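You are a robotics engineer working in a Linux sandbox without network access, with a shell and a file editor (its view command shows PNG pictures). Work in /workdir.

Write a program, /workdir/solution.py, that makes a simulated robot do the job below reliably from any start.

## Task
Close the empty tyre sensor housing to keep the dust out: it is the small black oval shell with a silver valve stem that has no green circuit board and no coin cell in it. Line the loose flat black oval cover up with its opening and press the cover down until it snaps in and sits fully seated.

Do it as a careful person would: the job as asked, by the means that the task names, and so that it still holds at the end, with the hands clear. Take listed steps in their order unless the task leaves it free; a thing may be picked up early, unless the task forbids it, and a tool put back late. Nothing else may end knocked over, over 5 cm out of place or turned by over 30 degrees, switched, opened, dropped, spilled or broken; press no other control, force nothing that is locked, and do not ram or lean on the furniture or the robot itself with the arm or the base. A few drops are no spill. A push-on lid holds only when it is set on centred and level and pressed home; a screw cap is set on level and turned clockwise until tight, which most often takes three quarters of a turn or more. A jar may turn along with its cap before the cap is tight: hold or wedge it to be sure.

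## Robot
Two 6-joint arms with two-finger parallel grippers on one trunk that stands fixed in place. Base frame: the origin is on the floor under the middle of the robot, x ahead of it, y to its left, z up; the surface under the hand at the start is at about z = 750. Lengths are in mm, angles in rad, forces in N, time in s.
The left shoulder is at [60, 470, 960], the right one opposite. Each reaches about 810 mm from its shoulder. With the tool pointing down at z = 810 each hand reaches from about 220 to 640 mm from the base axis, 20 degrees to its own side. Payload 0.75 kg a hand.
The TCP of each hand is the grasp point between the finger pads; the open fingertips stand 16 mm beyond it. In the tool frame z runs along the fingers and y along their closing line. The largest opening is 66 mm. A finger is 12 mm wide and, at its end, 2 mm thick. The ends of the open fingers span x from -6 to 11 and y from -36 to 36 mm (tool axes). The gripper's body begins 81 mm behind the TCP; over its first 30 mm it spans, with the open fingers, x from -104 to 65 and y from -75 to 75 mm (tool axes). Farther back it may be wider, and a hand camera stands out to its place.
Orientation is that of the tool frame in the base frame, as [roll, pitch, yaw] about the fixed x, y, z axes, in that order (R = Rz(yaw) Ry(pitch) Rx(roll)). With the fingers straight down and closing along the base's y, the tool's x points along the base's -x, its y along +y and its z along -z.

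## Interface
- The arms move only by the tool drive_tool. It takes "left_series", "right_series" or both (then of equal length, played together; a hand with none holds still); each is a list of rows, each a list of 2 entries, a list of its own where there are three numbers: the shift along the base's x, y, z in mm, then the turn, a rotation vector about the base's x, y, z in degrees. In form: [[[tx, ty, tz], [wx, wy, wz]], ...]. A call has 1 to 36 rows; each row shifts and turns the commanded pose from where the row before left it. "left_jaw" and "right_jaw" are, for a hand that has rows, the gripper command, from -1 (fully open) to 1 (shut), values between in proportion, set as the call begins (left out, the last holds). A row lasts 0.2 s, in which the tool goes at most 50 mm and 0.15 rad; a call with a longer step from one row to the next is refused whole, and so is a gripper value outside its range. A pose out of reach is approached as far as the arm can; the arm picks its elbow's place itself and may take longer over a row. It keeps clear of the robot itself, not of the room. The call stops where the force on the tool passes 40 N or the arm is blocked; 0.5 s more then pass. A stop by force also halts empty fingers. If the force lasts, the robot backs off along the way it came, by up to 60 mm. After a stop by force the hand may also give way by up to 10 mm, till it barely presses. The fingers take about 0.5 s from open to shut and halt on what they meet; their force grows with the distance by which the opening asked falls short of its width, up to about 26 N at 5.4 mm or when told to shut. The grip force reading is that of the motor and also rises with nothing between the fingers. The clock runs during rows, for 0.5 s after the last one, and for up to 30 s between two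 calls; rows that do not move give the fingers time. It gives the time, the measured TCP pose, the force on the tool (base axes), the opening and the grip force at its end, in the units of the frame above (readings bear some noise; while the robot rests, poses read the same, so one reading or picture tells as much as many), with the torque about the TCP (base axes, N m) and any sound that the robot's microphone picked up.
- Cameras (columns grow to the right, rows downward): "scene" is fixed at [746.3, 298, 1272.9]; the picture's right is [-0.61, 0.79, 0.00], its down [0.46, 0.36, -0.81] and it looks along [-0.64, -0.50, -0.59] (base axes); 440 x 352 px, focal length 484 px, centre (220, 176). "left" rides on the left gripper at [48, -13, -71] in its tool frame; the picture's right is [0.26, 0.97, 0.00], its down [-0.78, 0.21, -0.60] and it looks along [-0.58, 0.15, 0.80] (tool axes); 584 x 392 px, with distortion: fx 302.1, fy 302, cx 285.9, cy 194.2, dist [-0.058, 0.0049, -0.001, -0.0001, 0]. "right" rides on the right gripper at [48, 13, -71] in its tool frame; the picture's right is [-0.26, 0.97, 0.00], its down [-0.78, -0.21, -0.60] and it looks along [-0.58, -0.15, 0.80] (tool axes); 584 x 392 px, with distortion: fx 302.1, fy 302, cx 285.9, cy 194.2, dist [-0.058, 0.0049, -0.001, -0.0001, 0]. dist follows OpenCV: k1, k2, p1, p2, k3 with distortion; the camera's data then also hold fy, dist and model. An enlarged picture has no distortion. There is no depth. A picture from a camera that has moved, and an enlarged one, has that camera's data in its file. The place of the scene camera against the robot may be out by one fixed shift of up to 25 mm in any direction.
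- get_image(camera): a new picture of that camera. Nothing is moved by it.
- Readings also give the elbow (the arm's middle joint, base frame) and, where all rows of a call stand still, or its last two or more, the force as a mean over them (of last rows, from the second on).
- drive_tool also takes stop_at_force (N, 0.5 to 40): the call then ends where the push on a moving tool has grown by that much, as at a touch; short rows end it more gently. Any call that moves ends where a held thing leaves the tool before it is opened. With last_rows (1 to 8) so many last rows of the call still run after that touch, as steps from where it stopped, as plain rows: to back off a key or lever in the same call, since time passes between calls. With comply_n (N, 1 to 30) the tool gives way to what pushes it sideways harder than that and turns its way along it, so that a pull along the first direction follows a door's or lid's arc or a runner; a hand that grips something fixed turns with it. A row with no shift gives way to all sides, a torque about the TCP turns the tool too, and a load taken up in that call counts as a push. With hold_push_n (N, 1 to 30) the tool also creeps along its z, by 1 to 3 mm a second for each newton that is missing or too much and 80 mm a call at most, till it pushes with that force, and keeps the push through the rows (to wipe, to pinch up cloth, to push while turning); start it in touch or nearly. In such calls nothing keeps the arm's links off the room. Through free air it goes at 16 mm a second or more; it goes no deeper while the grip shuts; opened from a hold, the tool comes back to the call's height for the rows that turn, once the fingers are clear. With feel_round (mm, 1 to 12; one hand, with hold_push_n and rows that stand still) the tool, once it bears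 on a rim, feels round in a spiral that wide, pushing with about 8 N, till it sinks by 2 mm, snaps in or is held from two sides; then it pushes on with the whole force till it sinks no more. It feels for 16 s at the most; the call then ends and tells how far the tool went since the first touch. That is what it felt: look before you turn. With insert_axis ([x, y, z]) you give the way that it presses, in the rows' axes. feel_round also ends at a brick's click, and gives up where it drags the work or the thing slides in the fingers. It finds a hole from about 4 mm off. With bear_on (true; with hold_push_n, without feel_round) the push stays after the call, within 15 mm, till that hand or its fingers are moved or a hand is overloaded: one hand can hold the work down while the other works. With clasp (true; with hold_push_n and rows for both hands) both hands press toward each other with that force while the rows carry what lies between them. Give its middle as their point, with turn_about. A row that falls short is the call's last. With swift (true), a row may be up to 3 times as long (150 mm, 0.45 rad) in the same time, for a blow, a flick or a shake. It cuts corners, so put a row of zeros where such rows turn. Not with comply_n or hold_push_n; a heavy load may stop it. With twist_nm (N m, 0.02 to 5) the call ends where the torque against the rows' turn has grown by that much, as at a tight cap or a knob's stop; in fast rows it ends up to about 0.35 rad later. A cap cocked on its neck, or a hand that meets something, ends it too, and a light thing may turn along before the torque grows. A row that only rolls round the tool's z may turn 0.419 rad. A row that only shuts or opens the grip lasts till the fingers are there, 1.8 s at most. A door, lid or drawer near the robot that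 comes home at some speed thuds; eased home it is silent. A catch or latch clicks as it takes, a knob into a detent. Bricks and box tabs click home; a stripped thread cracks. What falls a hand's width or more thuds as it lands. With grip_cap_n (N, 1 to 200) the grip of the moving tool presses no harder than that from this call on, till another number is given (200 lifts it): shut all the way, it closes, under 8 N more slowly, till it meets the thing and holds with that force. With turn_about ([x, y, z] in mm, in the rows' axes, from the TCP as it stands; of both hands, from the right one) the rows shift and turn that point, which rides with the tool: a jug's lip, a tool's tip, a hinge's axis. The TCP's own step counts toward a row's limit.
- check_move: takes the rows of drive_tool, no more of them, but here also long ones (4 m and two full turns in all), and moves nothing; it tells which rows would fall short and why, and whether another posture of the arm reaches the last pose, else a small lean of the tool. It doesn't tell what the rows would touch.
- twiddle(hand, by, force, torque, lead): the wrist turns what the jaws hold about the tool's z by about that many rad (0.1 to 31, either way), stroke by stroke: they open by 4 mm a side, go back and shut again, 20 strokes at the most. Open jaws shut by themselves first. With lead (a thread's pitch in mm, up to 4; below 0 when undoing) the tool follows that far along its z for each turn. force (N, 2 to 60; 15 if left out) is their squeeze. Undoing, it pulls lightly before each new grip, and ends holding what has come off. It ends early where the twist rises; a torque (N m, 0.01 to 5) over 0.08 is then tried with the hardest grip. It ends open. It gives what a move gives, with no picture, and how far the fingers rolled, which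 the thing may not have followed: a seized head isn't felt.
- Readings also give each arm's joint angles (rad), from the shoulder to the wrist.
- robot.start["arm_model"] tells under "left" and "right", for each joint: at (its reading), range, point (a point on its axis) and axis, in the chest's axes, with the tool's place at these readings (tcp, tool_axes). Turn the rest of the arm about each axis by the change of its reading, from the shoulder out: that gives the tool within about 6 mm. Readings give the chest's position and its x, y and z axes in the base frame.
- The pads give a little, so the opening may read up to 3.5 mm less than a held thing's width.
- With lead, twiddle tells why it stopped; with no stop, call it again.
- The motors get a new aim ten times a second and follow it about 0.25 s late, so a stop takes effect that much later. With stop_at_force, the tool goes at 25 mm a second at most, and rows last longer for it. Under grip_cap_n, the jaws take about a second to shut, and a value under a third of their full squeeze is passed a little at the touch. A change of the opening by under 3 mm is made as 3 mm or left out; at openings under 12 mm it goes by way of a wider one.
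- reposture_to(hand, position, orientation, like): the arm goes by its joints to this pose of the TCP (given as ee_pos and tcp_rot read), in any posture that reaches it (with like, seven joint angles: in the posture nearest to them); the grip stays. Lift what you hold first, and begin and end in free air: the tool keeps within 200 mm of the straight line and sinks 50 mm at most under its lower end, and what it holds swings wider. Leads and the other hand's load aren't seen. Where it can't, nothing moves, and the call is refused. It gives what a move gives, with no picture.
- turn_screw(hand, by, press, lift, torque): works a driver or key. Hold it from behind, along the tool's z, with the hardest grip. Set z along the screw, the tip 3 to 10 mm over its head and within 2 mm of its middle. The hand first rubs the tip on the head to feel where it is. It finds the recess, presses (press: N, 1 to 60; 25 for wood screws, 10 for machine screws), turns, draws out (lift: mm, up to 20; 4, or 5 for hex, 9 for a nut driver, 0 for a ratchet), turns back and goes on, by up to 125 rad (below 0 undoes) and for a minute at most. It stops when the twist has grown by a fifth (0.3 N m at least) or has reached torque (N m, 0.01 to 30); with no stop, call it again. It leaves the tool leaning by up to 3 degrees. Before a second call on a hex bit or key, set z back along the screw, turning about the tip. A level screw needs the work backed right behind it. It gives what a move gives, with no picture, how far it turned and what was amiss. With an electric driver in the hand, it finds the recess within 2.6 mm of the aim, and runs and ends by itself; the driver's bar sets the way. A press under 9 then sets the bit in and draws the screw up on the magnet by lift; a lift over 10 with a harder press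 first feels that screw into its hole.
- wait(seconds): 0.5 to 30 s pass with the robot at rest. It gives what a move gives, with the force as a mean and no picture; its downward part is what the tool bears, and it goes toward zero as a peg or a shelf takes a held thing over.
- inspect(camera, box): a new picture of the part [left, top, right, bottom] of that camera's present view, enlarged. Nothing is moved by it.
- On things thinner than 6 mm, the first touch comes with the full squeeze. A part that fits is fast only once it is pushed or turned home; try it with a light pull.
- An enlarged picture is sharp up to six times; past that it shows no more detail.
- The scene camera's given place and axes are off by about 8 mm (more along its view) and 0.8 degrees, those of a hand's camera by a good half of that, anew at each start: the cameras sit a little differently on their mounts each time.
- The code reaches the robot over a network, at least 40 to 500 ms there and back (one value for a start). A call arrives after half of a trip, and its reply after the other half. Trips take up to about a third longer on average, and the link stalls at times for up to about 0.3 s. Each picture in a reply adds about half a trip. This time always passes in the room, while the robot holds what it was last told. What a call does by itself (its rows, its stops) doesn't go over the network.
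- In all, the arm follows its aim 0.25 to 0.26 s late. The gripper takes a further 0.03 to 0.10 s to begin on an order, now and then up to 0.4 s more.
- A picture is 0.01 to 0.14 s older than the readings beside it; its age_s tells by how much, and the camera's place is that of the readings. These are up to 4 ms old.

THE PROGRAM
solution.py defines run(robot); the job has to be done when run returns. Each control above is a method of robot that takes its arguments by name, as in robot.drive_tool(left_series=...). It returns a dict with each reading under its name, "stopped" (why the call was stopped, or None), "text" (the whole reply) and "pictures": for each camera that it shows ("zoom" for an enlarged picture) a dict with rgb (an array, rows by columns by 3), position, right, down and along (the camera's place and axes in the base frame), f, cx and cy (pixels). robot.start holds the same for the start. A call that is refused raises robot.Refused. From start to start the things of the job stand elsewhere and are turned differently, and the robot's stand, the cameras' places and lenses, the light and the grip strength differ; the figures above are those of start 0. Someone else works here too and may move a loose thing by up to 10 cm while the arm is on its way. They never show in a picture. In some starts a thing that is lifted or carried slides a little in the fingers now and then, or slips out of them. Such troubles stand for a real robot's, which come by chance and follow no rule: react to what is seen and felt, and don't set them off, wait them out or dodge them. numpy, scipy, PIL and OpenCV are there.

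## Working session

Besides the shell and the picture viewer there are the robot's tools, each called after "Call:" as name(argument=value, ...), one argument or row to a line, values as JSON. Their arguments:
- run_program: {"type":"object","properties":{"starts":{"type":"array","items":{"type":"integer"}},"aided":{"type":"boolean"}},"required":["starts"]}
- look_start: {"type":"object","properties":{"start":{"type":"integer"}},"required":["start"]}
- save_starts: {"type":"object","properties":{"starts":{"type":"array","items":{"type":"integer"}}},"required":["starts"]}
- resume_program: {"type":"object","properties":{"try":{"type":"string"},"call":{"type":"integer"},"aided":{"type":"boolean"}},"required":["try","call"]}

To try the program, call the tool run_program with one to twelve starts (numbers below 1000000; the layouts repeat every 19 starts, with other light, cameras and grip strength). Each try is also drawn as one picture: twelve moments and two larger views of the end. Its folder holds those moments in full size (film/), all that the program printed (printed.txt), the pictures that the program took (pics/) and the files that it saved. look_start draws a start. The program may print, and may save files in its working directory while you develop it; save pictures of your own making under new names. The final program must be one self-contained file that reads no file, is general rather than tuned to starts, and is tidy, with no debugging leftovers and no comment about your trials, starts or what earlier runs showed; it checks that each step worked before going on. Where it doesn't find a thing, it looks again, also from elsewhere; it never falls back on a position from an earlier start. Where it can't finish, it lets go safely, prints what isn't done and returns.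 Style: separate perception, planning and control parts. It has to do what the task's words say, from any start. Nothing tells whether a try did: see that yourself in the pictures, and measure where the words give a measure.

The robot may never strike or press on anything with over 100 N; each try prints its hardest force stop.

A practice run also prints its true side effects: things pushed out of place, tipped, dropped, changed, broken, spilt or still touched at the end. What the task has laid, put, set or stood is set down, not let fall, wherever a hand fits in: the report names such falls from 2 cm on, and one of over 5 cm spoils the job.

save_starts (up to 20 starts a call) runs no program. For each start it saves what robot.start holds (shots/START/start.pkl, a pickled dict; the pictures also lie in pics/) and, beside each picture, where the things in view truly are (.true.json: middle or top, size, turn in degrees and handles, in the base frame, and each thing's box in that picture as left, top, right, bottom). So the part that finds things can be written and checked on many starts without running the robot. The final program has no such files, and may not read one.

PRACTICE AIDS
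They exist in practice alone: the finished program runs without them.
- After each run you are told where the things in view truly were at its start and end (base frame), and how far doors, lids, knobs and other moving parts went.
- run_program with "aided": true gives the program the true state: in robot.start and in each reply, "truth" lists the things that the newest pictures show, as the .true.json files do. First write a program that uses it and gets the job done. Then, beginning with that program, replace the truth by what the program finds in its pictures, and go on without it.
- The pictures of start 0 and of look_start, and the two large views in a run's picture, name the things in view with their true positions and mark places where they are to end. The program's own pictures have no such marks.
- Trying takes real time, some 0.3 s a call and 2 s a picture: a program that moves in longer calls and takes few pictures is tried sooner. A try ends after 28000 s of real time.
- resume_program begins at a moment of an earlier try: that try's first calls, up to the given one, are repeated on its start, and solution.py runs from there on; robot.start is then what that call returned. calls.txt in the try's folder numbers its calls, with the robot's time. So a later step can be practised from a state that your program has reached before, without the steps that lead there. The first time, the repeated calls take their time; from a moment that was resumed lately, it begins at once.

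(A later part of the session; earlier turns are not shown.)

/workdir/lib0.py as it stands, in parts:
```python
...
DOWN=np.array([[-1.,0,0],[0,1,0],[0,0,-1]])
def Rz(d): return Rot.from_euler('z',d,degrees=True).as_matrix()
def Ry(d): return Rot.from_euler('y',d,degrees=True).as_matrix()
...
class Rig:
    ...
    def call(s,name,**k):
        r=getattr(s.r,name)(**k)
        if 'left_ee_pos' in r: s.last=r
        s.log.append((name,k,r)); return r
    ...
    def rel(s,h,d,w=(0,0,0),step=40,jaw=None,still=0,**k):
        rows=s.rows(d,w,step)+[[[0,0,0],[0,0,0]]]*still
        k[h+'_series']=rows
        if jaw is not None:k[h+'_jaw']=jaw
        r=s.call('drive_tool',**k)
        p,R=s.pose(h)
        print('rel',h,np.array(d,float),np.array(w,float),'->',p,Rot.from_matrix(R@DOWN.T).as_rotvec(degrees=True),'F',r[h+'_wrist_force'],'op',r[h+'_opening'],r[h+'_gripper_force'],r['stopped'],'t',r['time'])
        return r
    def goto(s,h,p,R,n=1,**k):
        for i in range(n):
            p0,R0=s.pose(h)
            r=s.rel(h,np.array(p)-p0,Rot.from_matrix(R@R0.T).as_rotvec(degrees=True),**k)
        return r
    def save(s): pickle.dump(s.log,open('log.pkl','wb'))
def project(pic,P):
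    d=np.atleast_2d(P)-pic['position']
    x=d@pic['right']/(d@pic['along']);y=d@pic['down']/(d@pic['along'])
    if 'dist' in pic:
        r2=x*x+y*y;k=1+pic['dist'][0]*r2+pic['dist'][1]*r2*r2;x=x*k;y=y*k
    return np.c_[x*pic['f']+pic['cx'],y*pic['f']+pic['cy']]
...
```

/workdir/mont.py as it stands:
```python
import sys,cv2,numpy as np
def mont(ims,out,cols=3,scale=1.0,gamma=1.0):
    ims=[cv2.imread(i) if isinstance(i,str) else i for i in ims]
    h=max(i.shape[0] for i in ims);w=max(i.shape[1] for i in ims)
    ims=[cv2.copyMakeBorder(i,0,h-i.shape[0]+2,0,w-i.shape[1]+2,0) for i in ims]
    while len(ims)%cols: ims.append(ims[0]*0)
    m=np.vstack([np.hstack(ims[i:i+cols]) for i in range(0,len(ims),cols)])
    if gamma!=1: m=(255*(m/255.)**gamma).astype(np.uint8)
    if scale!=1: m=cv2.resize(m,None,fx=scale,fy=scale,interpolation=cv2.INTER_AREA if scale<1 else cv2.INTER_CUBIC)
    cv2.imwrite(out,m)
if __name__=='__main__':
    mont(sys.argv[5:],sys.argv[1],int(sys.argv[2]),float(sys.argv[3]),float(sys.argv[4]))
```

Call:
run_program(
  starts=[10],
  aided=true,
)

```text
start 10: the program ran to its end; ended at 109 s after 124 calls; force stops 0; side effects: none; picture: runs/003_start10/film.png
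truly, at the start (base frame, mm): empty sensor housing middle [334.0, 29.0, 763.0], turned -104.0 degrees; valve nut middle [345.0, 23.0, 764.0], turned to 0.0 degrees (shut 0.0, open 720.0); sensor cover middle [400.0, 100.0, 751.0], turned -90.0 degrees; spares box lid middle [620.0, 176.0, 898.0], turned to -0.0 degrees (shut 0.0, open 150.0); nail brush middle [490.0, 430.0, 767.0], turned -115.0 degrees; spares box middle [622.0, 184.0, 825.0], turned -21.0 degrees; thread spool middle [629.0, 203.0, 774.0], turned -90.0 degrees; old coin cell middle [600.0, -156.0, 753.0], turned -77.0 degrees; zip bag flap middle [626.0, -56.0, 752.0], turned to -0.0 degrees (shut 0.0, open 120.0); sensor board middle [606.0, -181.0, 753.0], turned -77.0 degrees; zip bag middle [637.0, -70.0, 753.0], turned -90.0 degrees; new coin cell middle [649.0, -85.0, 753.0], turned 28.0 degrees; sponge middle [565.0, 570.0, 766.0]; zip bag flap middle [666.0, -157.0, 752.0], turned to -0.0 degrees (shut 0.0, open 120.0); old coin cell middle [696.0, -13.0, 755.0], turned -83.0 degrees; new coin cell middle [684.0, -137.0, 755.0], turned -66.0 degrees
truly, at the end (base frame, mm): empty sensor housing middle [334.0, 29.0, 763.0], turned -104.0 degrees; sensor cover middle [400.0, 100.0, 751.0], turned -90.0 degrees; valve nut middle [345.0, 23.0, 764.0], turned to 0.0 degrees (shut 0.0, open 720.0); spares box middle [622.0, 184.0, 825.0], turned -21.0 degrees; spares box lid middle [620.0, 176.0, 898.0], turned to -0.0 degrees (shut 0.0, open 150.0); zip bag flap middle [626.0, -56.0, 752.0], turned to -0.0 degrees (shut 0.0, open 120.0); zip bag middle [637.0, -70.0, 753.0], turned -90.0 degrees; new coin cell middle [649.0, -85.0, 753.0], turned 28.0 degrees; old coin cell middle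 [696.0, -13.0, 755.0], turned -83.0 degrees; old coin cell middle [600.0, -156.0, 753.0], turned -77.0 degrees; sensor board middle [699.0, -38.0, 755.0], turned -83.0 degrees; open tyre sensor middle [716.0, -24.0, 763.0], turned -83.0 degrees; valve nut middle [730.0, -28.0, 765.0], turned to 0.0 degrees (shut 0.0, open 720.0); sensor board middle [606.0, -181.0, 753.0], turned -77.0 degrees; sensor board middle [738.0, -48.0, 753.0], turned -175.0 degrees; new coin cell middle [684.0, -137.0, 755.0], turned -66.0 degrees
truly, parts that move: valve nut turns from 0 (shut) to 720 (open) degrees: 0 at the start, 0 to 0 on the way, 0 at the end; spares box lid turns from 0 (shut) to 150 (open) degrees: -0 at the start, -0 to -0 on the way, -0 at the end; zip bag flap turns from 0 (shut) to 120 (open) degrees: -0 at the start, -0 to -0 on the way, -0 at the end; zip bag flap turns from 0 (shut) to 120 (open) degrees: -0 at the start, -0 to -0 on the way, -0 at the end; valve nut turns from 0 (shut) to 720 (open) degrees: 0 at the start, 0 to 0 on the way, 0 at the end; zip bag flap turns from 0 (shut) to 120 (open) degrees: -0 at the start, -0 to -0 on the way, -0 at the end; valve nut turns from 0 (shut) to 720 (open) degrees: 0 at the start, 0 to 0 on the way, 0 at the end
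07   0.07 -90.39] F [5.6, -6.9, -0.1] op 66.0 0.1 None t 73.1
rel left [0. 0. 1.] [0. 0. 0.] -> [398.8 111.7 796.3] [ -0.07   0.25 -90.39] F [1.0, -2.2, -2.0] op 66.0 0.1 None t 74.8
rel left [0. 0. 1.] [0. 0. 0.] -> [398.6 111.9 796.3] [ -0.07   0.43 -90.39] F [4.3, -4.9, -2.4] op 66.0 0.1 None t 76.4
rel left [0. 0. 1.] [0. 0. 0.] -> [398.  112.5 796.4] [ -0.07   0.52 -90.27] F [0.5, 0.1, -2.8] op 66.0 0.0 None t 78.0
rel left [ 0.  0. -1.] [0. 0. 0.] -> [398.1 112.6 796.6] [ -0.07   0.52 -90.27] F [0.2, -0.9, -2.1] op 66.0 0.0 None t 79.6
rel left [ 0.  0. -1.] [0. 0. 0.] -> [398.2 112.6 796.7] [ -0.07   0.52 -90.27] F [-2.0, 2.0, -2.1] op 66.0 0.0 None t 81.2
rel left [ 0.  0. -1.] [0. 0. 0.] -> [398.3 112.5 796.9] [ -0.07   0.52 -90.27] F [-1.6, 1.4, -1.3] op 66.0 0.2 None t 82.8
rel left [ 0.  0. -1.] [0. 0. 0.] -> [398.8 112.4 796.9] [ -0.07   0.43 -90.33] F [3.3, -3.6, 0.4] op 66.0 0.1 None t 84.4
rel left [ 0.  0. -1.] [0. 0. 0.] -> [398.8 112.3 796.8] [ -0.07   0.43 -90.33] F [2.0, -3.0, 1.8] op 66.0 0.1 None t 86.0
rel left [ 0.  0. -1.] [0. 0. 0.] -> [399.3 111.8 796.4] [ -0.07   0.07 -90.27] F [5.0, -6.2, 2.6] op 66.0 0.1 None t 87.6
rel left [ 0.  0. -1.] [0. 0. 0.] -> [399.3 111.8 796.1] [ -0.07   0.07 -90.27] F [0.2, -1.7, 1.7] op 66.0 0.1 None t 89.2
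rel left [ 0.  0. -1.] [0. 0. 0.] -> [399.3 111.9 795.9] [ -0.07   0.07 -90.27] F [0.7, -1.7, 1.5] op 66.0 0.1 None t 90.8
rel left [ 0.  0. -1.] [0. 0. 0.] -> [399.5 111.4 796. ] [ -0.06  -0.12 -90.27] F [-0.8, 1.5, 3.0] op 66.0 0.1 None t 92.5
rel left [0. 0. 1.] [0. 0. 0.] -> [399.5 111.5 795.9] [ -0.06  -0.12 -90.27] F [-2.1, 1.3, 2.3] op 66.0 0.2 None t 94.1
rel left [0. 0. 1.] [0. 0. 0.] -> [399.5 111.5 795.8] [ -0.06  -0.12 -90.27] F [-1.2, 2.0, 0.8] op 66.0 0.0 None t 95.7
rel left [0. 0. 1.] [0. 0. 0.] -> [399.5 111.5 795.7] [ -0.06  -0.12 -90.27] F [-1.5, 1.8, -0.3] op 66.0 0.1 None t 97.3
rel left [0. 0. 0.] [0. 0. 0.] -> [399.5 111.5 795.7] [ -0.06  -0.12 -90.27] F [-1.8, 1.3, 0.8] op 66.0 0.0 None t 99.3
rel left [0. 0. 0.] [0. 0. 0.] -> [399.3 110.7 795.4] [ -0.3   -0.15 -90.91] F [6.7, -8.3, 1.3] op 50.2 0.1 None t 101.5
rel left [0. 0. 0.] [0. 0. 0.] -> [399.4 111.6 795.2] [ -0.16  -0.2  -90.39] F [-1.0, 1.5, -0.4] op 33.0 0.0 None t 103.8
rel left [0. 0. 0.] [0. 0. 0.] -> [398.9 111.7 795.3] [ -0.16  -0.02 -90.39] F [-4.6, 4.3, 0.7] op 15.8 0.1 None t 106.0
rel left [0. 0. 0.] [0. 0. 0.] -> [399.2 111.6 794.4] [ -0.16  -0.2  -90.5 ] F [5.9, -5.0, 0.2] op 0.0 21.9 None t 108.2
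```

```bash
cd /workdir; python3 -c "
import pickle,numpy as np
L=pickle.load(open('runs/003_start10/log.pkl','rb'))
c=None
for n,k,r in L:
    if n=='drive_tool':
        d=np.sum([x[0] for x in k['left_series']],0)
        if c is None: c=np.array([415.9,304.8,1055.2])
        c=c+d
        print(np.round(c,1),r['left_ee_pos'],r['left_joint angles'],r['time'])
" | awk 'NR<8 || NR%2==0'; P=runs/003_start10/pics; ls $P | tail -12;  python3 mont.py v/a.png 3 1 0.6 $(ls $P/*left.png | tail -5) $(ls $P/*zoom.png | head -1)
```

```text
[400. 115. 900.] [397.5, 121.6, 902.0] [0.794, 0.524, 0.0, 1.346, 0.017, 1.288, -0.771] 3.6
[402.5 108.4 798. ] [402.7, 110.6, 804.5] [0.808, 0.681, 0.0, 1.419, 0.003, 1.03, -0.771] 5.6
[402.5 108.4 798. ] [402.4, 110.8, 804.0] [0.808, 0.681, 0.0, 1.419, 0.003, 1.03, -0.771] 7.1
[402.5 108.4 798. ] [401.9, 110.9, 803.5] [0.808, 0.682, 0.0, 1.421, 0.002, 1.03, -0.771] 10.0
[403.5 108.4 798. ] [401.5, 111.3, 802.3] [0.81, 0.684, 0.0, 1.422, 0.002, 1.03, -0.771] 11.9
[404.5 108.4 798. ] [401.3, 111.3, 801.1] [0.81, 0.686, 0.0, 1.421, 0.002, 1.028, -0.771] 13.5
[405.5 108.4 798. ] [401.5, 111.1, 801.1] [0.81, 0.686, 0.0, 1.421, 0.002, 1.03, -0.771] 15.1
[406.5 108.4 798. ] [402.1, 111.0, 800.2] [0.808, 0.691, 0.0, 1.417, 0.002, 1.03, -0.771] 16.8
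[408.5 108.4 798. ] [402.6, 110.3, 800.0] [0.808, 0.695, 0.0, 1.41, 0.002, 1.033, -0.771] 20.0
[406.5 108.4 798. ] [403.1, 110.3, 799.9] [0.808, 0.695, 0.0, 1.41, 0.002, 1.033, -0.771] 23.2
[404.5 108.4 798. ] [402.3, 111.1, 798.5] [0.808, 0.696, 0.0, 1.414, 0.002, 1.03, -0.771] 26.4
[402.5 108.4 798. ] [401.7, 111.4, 798.0] [0.808, 0.696, 0.0, 1.415, 0.002, 1.03, -0.77] 29.6
[400.5 108.4 798. ] [398.5, 111.6, 795.0] [0.813, 0.696, 0.0, 1.426, 0.002, 1.023, -0.766] 32.9
[400.5 108.4 798. ] [397.9, 111.4, 794.7] [0.815, 0.696, 0.0, 1.428, 0.002, 1.023, -0.764] 36.1
[402.5 108.4 798. ] [397.8, 111.5, 794.7] [0.813, 0.696, 0.0, 1.428, 0.002, 1.023, -0.764] 39.3
[402.5 110.4 798. ] [398.3, 111.8, 794.8] [0.813, 0.696, 0.0, 1.428, 0.002, 1.023, -0.766] 42.5
[402.5 112.4 798. ] [397.9, 114.7, 793.1] [0.81, 0.696, 0.0, 1.435, 0.002, 1.019, -0.77] 45.8
[402.5 114.4 798. ] [398.8, 116.8, 792.2] [0.806, 0.695, 0.0, 1.44, 0.002, 1.016, -0.775] 49.0
[402.5 112.4 798. ] [398.7, 117.2, 792.1] [0.806, 0.695, 0.0, 1.442, 0.002, 1.016, -0.775] 52.2
[402.5 110.4 798. ] [398.8, 116.8, 792.5] [0.806, 0.695, 0.0, 1.44, 0.002, 1.016, -0.773] 55.4
[402.5 108.4 798. ] [398.5, 113.6, 794.8] [0.81, 0.695, 0.0, 1.431, 0.002, 1.023, -0.768] 58.6
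[402.5 106.4 798. ] [399.5, 110.9, 796.9] [0.813, 0.695, 0.0, 1.422, 0.002, 1.025, -0.764] 61.9
[402.5 106.4 798. ] [399.7, 110.2, 797.2] [0.813, 0.695, 0.0, 1.421, 0.002, 1.026, -0.764] 65.1
[402.5 108.4 798. ] [399.6, 110.3, 797.0] [0.813, 0.695, 0.0, 1.421, 0.002, 1.026, -0.764] 68.3
[402.5 108.4 800. ] [399.2, 110.9, 796.6] [0.813, 0.695, 0.0, 1.422, 0.002, 1.026, -0.764] 71.5
[402.5 108.4 802. ] [398.8, 111.7, 796.3] [0.813, 0.695, 0.0, 1.424, 0.002, 1.028, -0.764] 74.8
[402.5 108.4 804. ] [398.0, 112.5, 796.4] [0.813, 0.695, 0.0, 1.424, 0.002, 1.033, -0.764] 78.0
[402.5 108.4 802. ] [398.2, 112.6, 796.7] [0.813, 0.695, 0.0, 1.424, 0.002, 1.033, -0.766] 81.2
[402.5 108.4 800. ] [398.8, 112.4, 796.9] [0.812, 0.695, 0.0, 1.424, 0.002, 1.031, -0.766] 84.4
[402.5 108.4 798. ] [399.3, 111.8, 796.4] [0.813, 0.695, 0.0, 1.424, 0.002, 1.025, -0.766] 87.6
[402.5 108.4 796. ] [399.3, 111.9, 795.9] [0.812, 0.695, 0.0, 1.426, 0.002, 1.023, -0.766] 90.8
[402.5 108.4 796. ] [399.5, 111.5, 795.9] [0.812, 0.695, 0.0, 1.426, 0.002, 1.019, -0.766] 94.1
[402.5 108.4 798. ] [399.5, 111.5, 795.7] [0.812, 0.695, 0.0, 1.426, 0.002, 1.021, -0.766] 97.3
[402.5 108.4 798. ] [399.3, 110.7, 795.4] [0.812, 0.695, 0.0, 1.428, 0.005, 1.018, -0.778] 101.5
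[402.5 108.4 798. ] [398.9, 111.7, 795.3] [0.812, 0.695, 0.0, 1.428, 0.003, 1.019, -0.77] 106.0
131_zoom.json
131_zoom.png
133_left.json
133_left.png
136_left.json
136_left.png
138_left.json
138_left.png
140_left.json
140_left.png
143_left.json
143_left.png
```

View /workdir/v/a.png

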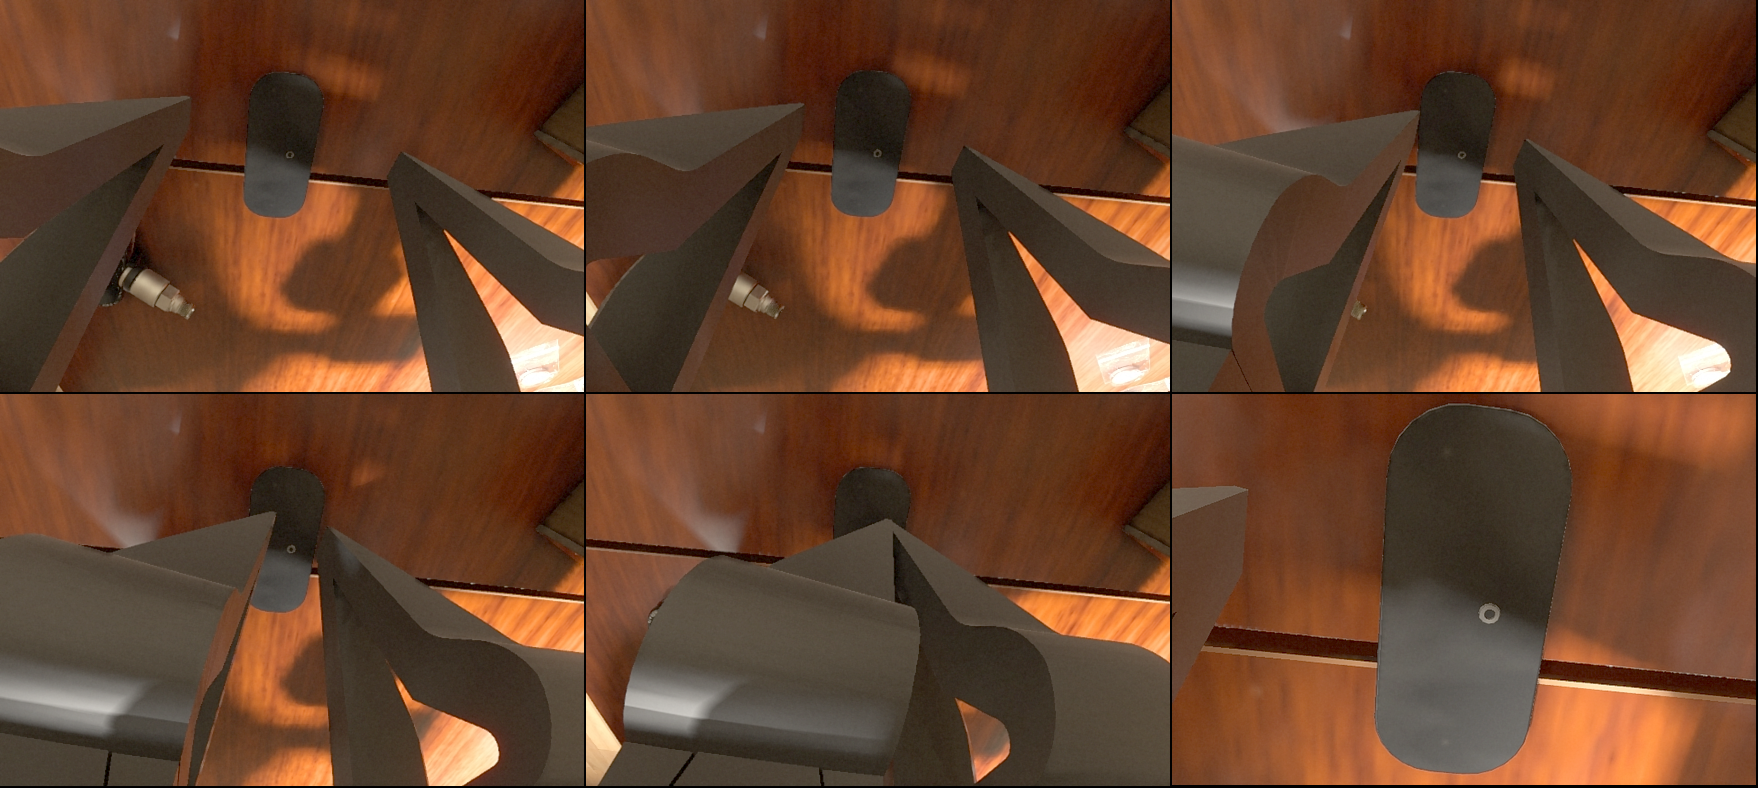

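```bash
cd /workdir; cat lib0.py > solution.py; cat >> solution.py <<'EOF'
def run(robot):
    g=Rig(robot)
    C=np.array([400,100,752.]);H=np.array([315,34,758.])
    def snap(h,P,w=110):
        r=g.call('get_image',camera=h)
        pic=r['pictures'][h];u,v=project(pic,P)[0]
        u=np.clip(u,w,584-w);v=np.clip(v,w*.67,392-w*.67)
        r=g.call('inspect',camera=h,box=[int(u-w),int(v-w*.67),int(u+w),int(v+w*.67)])
    def look(h,P,yaw,dist,tilt,w=100):
        R=Rz(yaw)@Ry(tilt)@DOWN
        s=1 if h=='left' else -1
        cam=np.array([48,-13*s,-71.]);al=np.array([-.58,.15*s,.80])
        g.goto(h,P-R@(cam+al*dist),R,still=3)
        snap(h,P,w)
    h='left'
    g.goto('right',[300,-250,950],DOWN)
    g.goto(h,[330,100,900],DOWN)
    for yaw,tilt in [(0,0),(0,20),(-30,20),(-60,20),(-90,0),(-90,-25),(-120,0),(-150,0),(-180,0),(-180,-20)]:
        look(h,H,yaw,150 if tilt>=0 else 185,tilt)
    g.goto(h,[400,115,880],Rz(-90)@DOWN)
    for yaw,tilt in [(-60,0),(-90,-25),(-120,0),(-90,20),(-90,0)]:
        look(h,C,yaw,140 if tilt>=0 else 180,tilt)
    R=Rz(-90)@DOWN
    g.goto(h,[400,115,790],R,still=3,jaw=-0.3)
    g.rel(h,[0,0,-35],step=2,stop_at_force=6)
    g.call('get_image',camera=h)
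    g.rel(h,[0,0,0],jaw=1,still=4)
    g.call('get_image',camera=h)
    g.rel(h,[0,0,40],step=10)
    g.call('get_image',camera=h)
    g.save()
EOF
```

```text
(no output)
```

Call:
run_program(
  starts=[10],
  aided=true,
)

```text
start 10: the program ran to its end; ended at 58 s after 55 calls; force stops 0; side effects: none; picture: runs/004_start10/film.png
truly, at the start (base frame, mm): empty sensor housing middle [334.0, 29.0, 763.0], turned -104.0 degrees; valve nut middle [345.0, 23.0, 764.0], turned to 0.0 degrees (shut 0.0, open 720.0); sensor cover middle [400.0, 100.0, 751.0], turned -90.0 degrees; spares box lid middle [620.0, 176.0, 898.0], turned to -0.0 degrees (shut 0.0, open 150.0); nail brush middle [490.0, 430.0, 767.0], turned -115.0 degrees; spares box middle [622.0, 184.0, 825.0], turned -21.0 degrees; thread spool middle [629.0, 203.0, 774.0], turned -90.0 degrees; old coin cell middle [600.0, -156.0, 753.0], turned -77.0 degrees; zip bag flap middle [626.0, -56.0, 752.0], turned to -0.0 degrees (shut 0.0, open 120.0); sensor board middle [606.0, -181.0, 753.0], turned -77.0 degrees; zip bag middle [637.0, -70.0, 753.0], turned -90.0 degrees; new coin cell middle [649.0, -85.0, 753.0], turned 28.0 degrees; sponge middle [565.0, 570.0, 766.0]; zip bag flap middle [666.0, -157.0, 752.0], turned to -0.0 degrees (shut 0.0, open 120.0); old coin cell middle [696.0, -13.0, 755.0], turned -83.0 degrees; new coin cell middle [684.0, -137.0, 755.0], turned -66.0 degrees
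truly, at the end (base frame, mm): empty sensor housing middle [334.0, 29.0, 763.0], turned -104.0 degrees; sensor cover middle [400.0, 100.0, 751.0], turned -90.0 degrees; spares box middle [622.0, 184.0, 825.0], turned -21.0 degrees; zip bag flap middle [626.0, -56.0, 752.0], turned to -0.0 degrees (shut 0.0, open 120.0); zip bag middle [637.0, -70.0, 753.0], turned -90.0 degrees; new coin cell middle [649.0, -85.0, 753.0], turned 28.0 degrees; old coin cell middle [696.0, -13.0, 755.0], turned -83.0 degrees; sensor board middle [699.0, -38.0, 755.0], turned -83.0 degrees; open tyre sensor middle [716.0, -24.0, 763.0], turned -83.0 degrees; old coin cell middle [600.0, -156.0, 753.0], turned -77.0 degrees; valve nut middle [730.0, -28.0, 765.0], turned to 0.0 degrees (shut 0.0, open 720.0); sensor board middle [606.0, -181.0, 753.0], turned -77.0 degrees; sensor board middle [738.0, -48.0, 753.0], turned -175.0 degrees; new coin cell middle [684.0, -137.0, 755.0], turned -66.0 degrees; zip bag middle [699.0, -123.0, 755.0], turned -90.0 degrees; zip bag flap middle [666.0, -157.0, 752.0], turned to -0.0 degrees (shut 0.0, open 120.0)
truly, parts that move: valve nut turns from 0 (shut) to 720 (open) degrees: 0 at the start, 0 to 0 on the way, 0 at the end; spares box lid turns from 0 (shut) to 150 (open) degrees: -0 at the start, -0 to -0 on the way, -0 at the end; zip bag flap turns from 0 (shut) to 120 (open) degrees: -0 at the start, -0 to -0 on the way, -0 at the end; zip bag flap turns from 0 (shut) to 120 (open) degrees: -0 at the start, -0 to -0 on the way, -0 at the end; valve nut turns from 0 (shut) to 720 (open) degrees: 0 at the start, 0 to 0 on the way, 0 at the end; valve nut turns from 0 (shut) to 720 (open) degrees: 0 at the start, 0 to 0 on the way, 0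 at the end; zip bag flap turns from 0 (shut) to 120 (open) degrees: -0 at the start, -0 to -0 on the way, -0 at the end
0.72 -30.55] -> [297.7  44.8 818.1] [ 10.53  18.37 -59.47] F [-4.0, 8.4, 1.3] op 66.0 0.2 None t 14.4
rel left [  7.8  28.2 -11.1] [-19.74  -5.36 -29.57] -> [301.   77.3 792.4] [  0.3    2.05 -90.37] F [10.9, -17.2, -6.2] op 66.0 0.1 None t 17.3
rel left [-0.75 42.99 10.32] [-26.49  -1.02   0.61] -> [300.2 116.4 807.9] [-20.4  -19.75 -88.18] F [9.5, -11.9, -7.1] op 66.0 0.1 None t 20.0
rel left [ 26.07 -43.88  -0.9 ] [ 24.91  -7.11 -29.68] -> [328.5  73.8 817.6] [  -1.07   -1.47 -119.88] F [-9.8, 15.5, 1.4] op 66.0 0.0 None t 23.1
rel left [ 15.52 -12.07 -10.6 ] [  1.42  -0.55 -30.11] -> [341.7  61.7 806.9] [  -0.65   -0.3  -150.49] F [-11.8, 16.1, 2.2] op 66.0 0.1 None t 26.0
rel left [ 12.3 -18.2   0.1] [  0.22  -0.48 -29.51] -> [354.5  44.  806.8] [  -0.63   -0.5  -179.77] F [-13.4, 17.5, 2.3] op 66.0 0.0 None t 28.8
rel left [42.56  4.75  3.27] [ 0.28 19.6  -0.28] -> [397.2  46.6 808.4] [ -31.24    0.71 -177.18] F [-24.5, 23.7, 1.0] op 66.0 0.0 None t 31.3
rel left [ 2.8 68.4 71.6] [ 15.33 -16.05  88.92] -> [401.7 115.9 865.4] [  0.79   2.55 -90.35] F [16.6, -16.7, -1.9] op 66.0 0.0 None t 35.2
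rel left [-25.23   8.85 -72.4 ] [-1.78 -1.65 30.36] -> [377.1 126.2 803.4] [  1.49  -0.72 -60.02] F [9.6, -9.5, -0.6] op 66.0 0.1 None t 37.5
rel left [ 8.9  55.77 -9.08] [-24.95  -5.05 -29.83] -> [381.9 180.8 787.9] [-21.05 -18.74 -87.91] F [12.2, -8.5, -8.7] op 66.0 0.2 None t 40.6
rel left [ 27.77 -48.05   5.1 ] [ 24.43  -8.09 -29.98] -> [412.5 134.7 805.3] [  -0.65   -1.78 -120.11] F [-14.1, 13.9, 1.8] op 66.0 0.1 None t 43.7
rel left [-20.5  -17.53  -3.42] [20.98 -4.6  29.94] -> [393.6 116.8 801.9] [ 15.84  16.04 -89.65] F [-14.2, 18.7, 2.4] op 66.0 0.0 None t 46.6
rel left [-1.6 16.4 -8.9] [-20.28  -0.13   0.68] -> [388.1 134.3 777.3] [  0.38   2.32 -90.07] F [13.5, -14.4, -7.2] op 66.0 0.0 None t 49.2
rel left [ 11.9 -19.3  12.7] [-1.72 -1.24  0.08] -> [400.8 118.4 794.9] [ -0.15  -0.66 -89.58] F [-6.3, 7.3, -4.2] op 42.9 0.1 None t 51.3
rel left [  0.   0. -35.] [0. 0. 0.] -> [403.4 115.2 795.3] [ -0.19  -1.78 -89.51] F [-0.5, 1.3, -0.5] op 42.9 0.0 stopped in row 6 (left hand): the force on the tool changed by as much as was asked; the commanded pose now lies on the row's line, as far along as the tool got t 53.2
rel left [0. 0. 0.] [0. 0. 0.] -> [403.1 115.  795.3] [ -0.06  -1.83 -89.68] F [2.9, -2.0, 0.9] op 0.0 21.4 None t 55.4
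rel left [ 0.  0. 40.] [0. 0. 0.] -> [400.3 117.8 820. ] [  0.06   0.57 -89.59] F [-1.5, 2.5, -9.0] op 0.0 22.0 None t 57.2
```

```bash
cd /workdir; P=runs/004_start10/pics; python3 mont.py v/a.png 4 0.85 0.6 $P/*zoom.png; ls $P/*zoom.png | xargs -n1 basename | tr '\n' ' '
```

```text
006_zoom.png 009_zoom.png 013_zoom.png 016_zoom.png 020_zoom.png 023_zoom.png 027_zoom.png 030_zoom.png 034_zoom.png 037_zoom.png 042_zoom.png 046_zoom.png 049_zoom.png 053_zoom.png 056_zoom.png 
```

View /workdir/v/a.png

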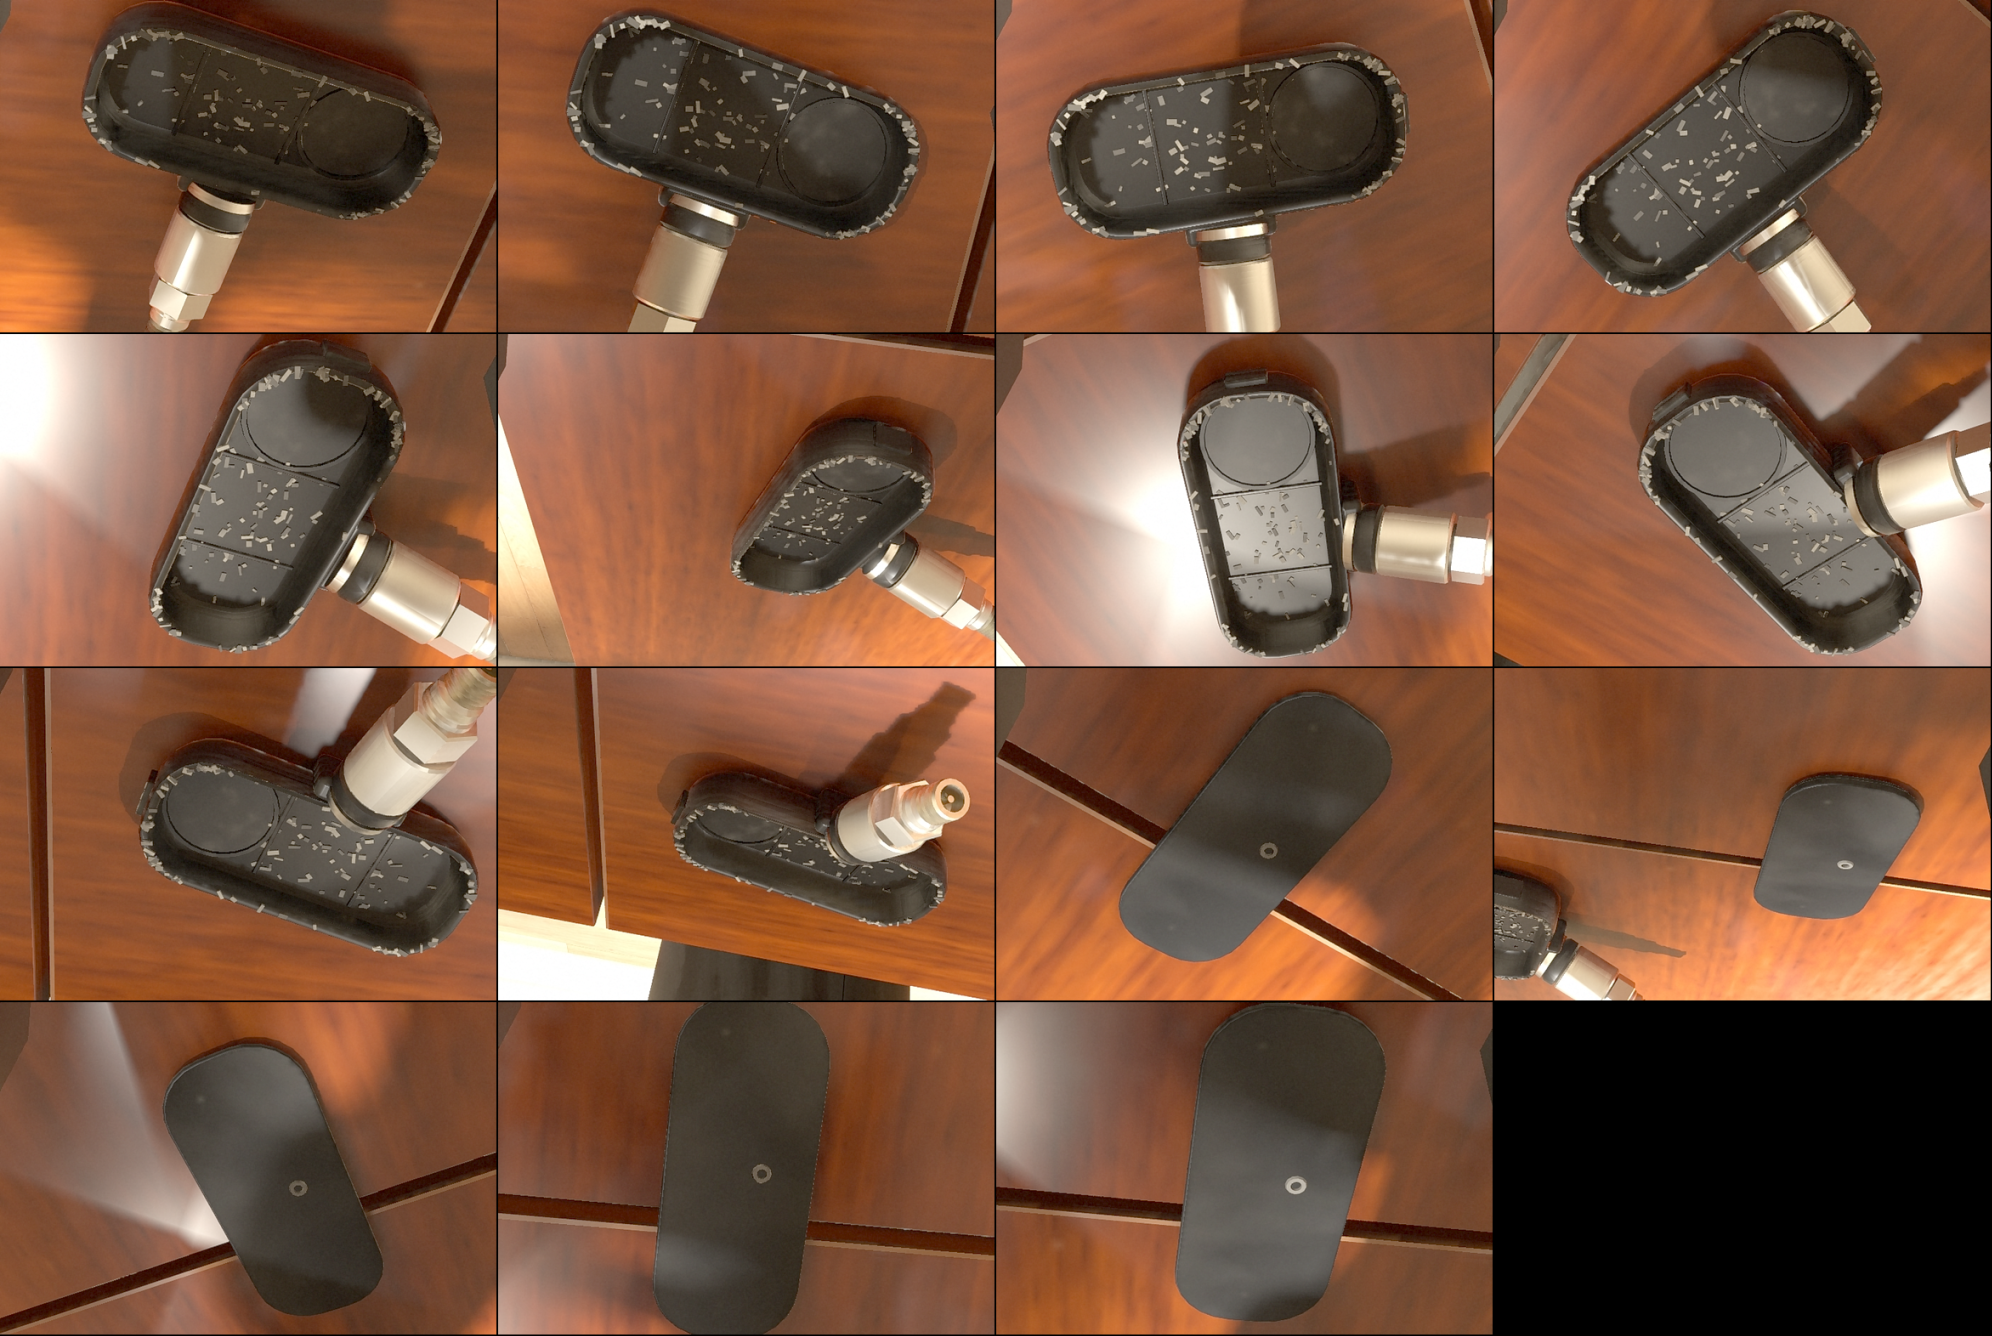

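```bash
cd /workdir; cat > sfm.py <<'EOF'
import pickle,numpy as np,cv2
from scipy.optimize import least_squares
from scipy.spatial.transform import Rotation as Rot
from scipy.sparse import lil_matrix
np.set_printoptions(precision=2,suppress=True,linewidth=150)
L=pickle.load(open('runs/004_start10/log.pkl','rb'))
Z=[r['pictures']['zoom'] for n,k,r in L if n=='inspect'][:10]
def camR(p):
    M=np.array([p['right'],p['down'],p['along']]);u,s,v=np.linalg.svd(M);return u@v
def proj(p,R,t,P):
    d=(P-t)@R.T;return d[:,:2]/d[:,2:]*p['f']+[p['cx'],p['cy']]
S=6;C0=np.array([320,33.]);N=660
def rect(p,R,t,z):
    g=np.stack(np.meshgrid(np.arange(N),np.arange(N)),-1).reshape(-1,2)
    P=np.c_[(g-N/2)/S*[1,-1]+C0,np.full(len(g),z)]
    uv=proj(p,R,t,P).reshape(N,N,2).astype(np.float32)-0.5
    return cv2.remap(p['rgb'],uv[...,0],uv[...,1],cv2.INTER_LINEAR),uv+0.5
sift=cv2.SIFT_create(contrastThreshold=0.015)
F=[]
for p in Z:
    im,uv=rect(p,camR(p),p['position'],755)
    g=(255*(im[...,1]/255.)**.6).astype(np.uint8)
    k,d=sift.detectAndCompute(g,None)
    xy=np.array([q.pt for q in k],np.float32)
    pix=np.stack([cv2.remap(uv[...,i],xy[None,:,0],xy[None,:,1],cv2.INTER_LINEAR)[0] for i in range(2)],1)
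    F.append((xy,pix,d,np.array([q.size for q in k])))
par={}
def find(a):
    while par.setdefault(a,a)!=a:a=par[a]
    return a
bf=cv2.BFMatcher()
for i in range(10):
  for j in range(i+1,10):
    m=[a for a,b in bf.knnMatch(F[i][2],F[j][2],k=2) if a.distance<.8*b.distance and F[i][3][a.queryIdx]<14 and np.linalg.norm(F[i][0][a.queryIdx]-F[j][0][a.trainIdx])<150]
    if len(m)<12: continue
    a=np.array([(F[i][1][x.queryIdx]-[Z[i]['cx'],Z[i]['cy']])/Z[i]['f'] for x in m]);b=np.array([(F[j][1][x.trainIdx]-[Z[j]['cx'],Z[j]['cy']])/Z[j]['f'] for x in m])
    E,inl=cv2.findEssentialMat(a,b,np.eye(3),cv2.RANSAC,.999,1.0/850)
    if inl.sum()<15: continue
    print((i,j,int(inl.sum())),end=' ')
    for x,o in zip(m,inl.ravel()):
        if o: par[find((i,x.queryIdx))]=find((j,x.trainIdx))
T={}
for a in list(par):T.setdefault(find(a),[]).append(a)
T=[t for t in T.values() if len(t)>=3 and len({a for a,b in t})==len(t)]
print(len(T))
R0=[camR(p) for p in Z];t0=[p['position'] for p in Z]
def tri(t):
    A=np.zeros((3,3));b=np.zeros(3)
    for i,k in t:
        d=R0[i].T@np.r_[(F[i][1][k]-[Z[i]['cx'],Z[i]['cy']])/Z[i]['f'],1];d/=np.linalg.norm(d)
        M=np.eye(3)-np.outer(d,d);A+=M;b+=M@t0[i]
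    return np.linalg.solve(A,b)
X=np.array([tri(t) for t in T])
ob=np.array([(n,i,*F[i][1][k]) for n,t in enumerate(T) for i,k in t]);pi=ob[:,0].astype(int);ci=ob[:,1].astype(int)
f=np.array([p['f'] for p in Z]);c=np.array([[p['cx'],p['cy']] for p in Z])
def unp(x):
    q=x[:60].reshape(10,6);return Rot.from_rotvec(q[:,:3]/100).as_matrix()@np.array(R0),np.array(t0)+q[:,3:],x[60:].reshape(-1,3)
def res(x):
    R,t,X=unp(x);d=np.einsum('nij,nj->ni',R[ci],X[pi]-t[ci])
    return np.r_[(d[:,:2]/d[:,2:]*f[ci,None]+c[ci]-ob[:,2:]).ravel(),x[:60]*0.05]
x=np.r_[np.zeros(60),X.ravel()]
for fs in(10,2,.7):
    x=least_squares(res,x,loss='soft_l1' if fs>1 else 'cauchy',f_scale=fs,max_nfev=25).x
R,t,X=unp(x);e=np.linalg.norm(res(x)[:-60].reshape(-1,2),axis=1);print(np.median(e));print(x[:60].reshape(10,6))
good=np.array([e[pi==n].max()<1.5 for n in range(len(X))]);X=X[good]
pickle.dump((Z,R,t,X),open('sfm.pkl','wb'))
print(np.histogram(X[:,2],bins=np.arange(740,775,1.)))
EOF
time python3 sfm.py
```

```text
(0, 1, 59) (0, 2, 61) (0, 3, 65) (0, 4, 33) (0, 8, 19) (1, 2, 146) (1, 3, 148) (1, 4, 71) (1, 7, 25) (1, 8, 59) (1, 9, 20) (2, 3, 190) (2, 4, 74) (2, 5, 16) (2, 6, 20) (2, 7, 31) (2, 8, 47) (2, 9, 22) (3, 4, 100) (3, 5, 40) (3, 6, 35) (3, 7, 29) (3, 8, 63) (3, 9, 19) (4, 5, 54) (4, 6, 16) (4, 7, 39) (4, 8, 56) (4, 9, 21) (5, 7, 15) (5, 8, 24) (6, 7, 47) (7, 8, 43) (8, 9, 45) 234
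0.18297169188700316
[[  2.56   2.11  -4.14   3.46  -3.56   1.47]
 [  1.71   2.15  -3.56   2.89  -0.19  -0.92]
 [  0.85   1.2   -3.14   3.3   -1.22   0.79]
 [ -0.21   0.97  -2.71   3.46  -2.68   3.22]
 [ -0.76   2.3   -4.61  -1.72  -2.41  -0.04]
 [  0.48   5.25  -4.62 -11.44  -3.27  -4.39]
 [ -1.35   2.79  -3.86  -1.35   0.77   0.24]
 [ -1.22   3.34  -3.15  -0.85   1.54   0.4 ]
 [ -0.9    3.89  -2.24   0.53   2.85   0.68]
 [ -0.27   2.16  -1.36   0.76   8.81  -1.43]]
(array([ 0,  0,  0,  0,  0,  0,  0,  0,  0,  0,  0,  0,  0, 61, 70,  1,  0,  0,  0,  0, 16, 25,  3, 31, 20,  0,  0,  0,  0,  0,  1,  0,  0,  0]), array([740., 741., 742., 743., 744., 745., 746., 747., 748., 749., 750., 751., 752., 753., 754., 755., 756., 757., 758., 759., 760., 761., 762.,
       763., 764., 765., 766., 767., 768., 769., 770., 771., 772., 773., 774.]))
real	0m22.488s
user	0m41.872s
sys	0m0.512s
```

```bash
cd /workdir; cat > sfm2.py <<'EOF'
import pickle,numpy as np,cv2
from mont import mont
np.set_printoptions(precision=2,suppress=True,linewidth=150)
Z,R,t,X=pickle.load(open('sfm.pkl','rb'))
fl=X[(X[:,2]<756)];c=fl.mean(0);n=np.linalg.svd(fl-c)[2][2];n*=np.sign(n[2]);print(c,n,np.std((fl-c)@n))
a=np.radians(-106.5);ex=np.array([np.cos(a),np.sin(a),0]);ex-=n*(ex@n);ex/=np.linalg.norm(ex);A=np.array([ex,np.cross(n,ex),n])
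Y=(X-c)@A.T
rim=Y[Y[:,2]>5];o=(rim[:,:2].max(0)+rim[:,:2].min(0))/2;c=c+A.T@np.r_[o,0];Y=(X-c)@A.T
print(c);print(Y[Y[:,2]>2][np.argsort(Y[Y[:,2]>2][:,2])][::3].T)
R=R@A.T;t=(t-c)@A.T
pickle.dump((Z,R,t,Y),open('sfm2.pkl','wb'))
S=12
def rect(i,z):
    p=Z[i];W,H=80*S,46*S
    g=np.stack(np.meshgrid(np.arange(W),np.arange(H)),-1).reshape(-1,2)
    P=np.c_[(g-[W/2,H/2])/S*[1,-1],np.full(len(g),z)]
    d=(P-t[i])@R[i].T;uv=(d[:,:2]/d[:,2:]*p['f']+[p['cx'],p['cy']]).reshape(H,W,2).astype(np.float32)
    return cv2.remap(p['rgb'],uv[...,0],uv[...,1],cv2.INTER_CUBIC)[:,:,::-1]
out=[]
for z in [9.8,7,4,0]:
    m=np.median([rect(i,z) for i in range(10)],0).astype(np.uint8)
    m=(255*np.clip(m/140.,0,1)**.7).astype(np.uint8)
    for x in range(-40,41,5):
        for y in range(-20,21,5): cv2.circle(m,(480+x*S,276-y*S),1,(0,255,0),-1)
    out.append(m)
mont(out,'v/a.png',2)
EOF
python3 sfm2.py
```

```text
[312.18  24.3  754.09] [0.02 0.04 1.  ] 0.11790635423716854
[322.96  26.38 753.75]
[[-33.94 -31.73 -31.24 -30.28 -27.85  24.83 -28.56  25.95  33.05  27.35  17.24  30.03  19.54 -26.53  16.94  26.8   33.94 -25.36 -29.    32.5   32.76
  -33.07 -26.02 -27.48  30.74  31.49 -27.22  30.24  30.08  28.39 -28.1  -25.71]
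 [ -5.71 -18.49  -2.86 -21.62  -0.92 -21.7   -0.54   4.95   1.69   5.43   6.79   2.57   6.65   0.01   6.2  -20.68 -14.25 -25.48 -23.51 -14.03  -0.57
  -16.93 -25.     0.74 -17.83 -15.52 -26.33 -18.46 -19.38 -18.78 -25.01   1.09]
 [  8.18   8.35   8.39   8.4    8.42   8.44   8.45   8.45   8.49   8.51   8.53   8.55   8.58   8.62   8.65   8.66   8.67   8.67   8.68   8.71   8.72
    8.73   8.77   8.78   8.79   8.8    8.81   8.82   8.84   8.87   8.92   9.11]]
```

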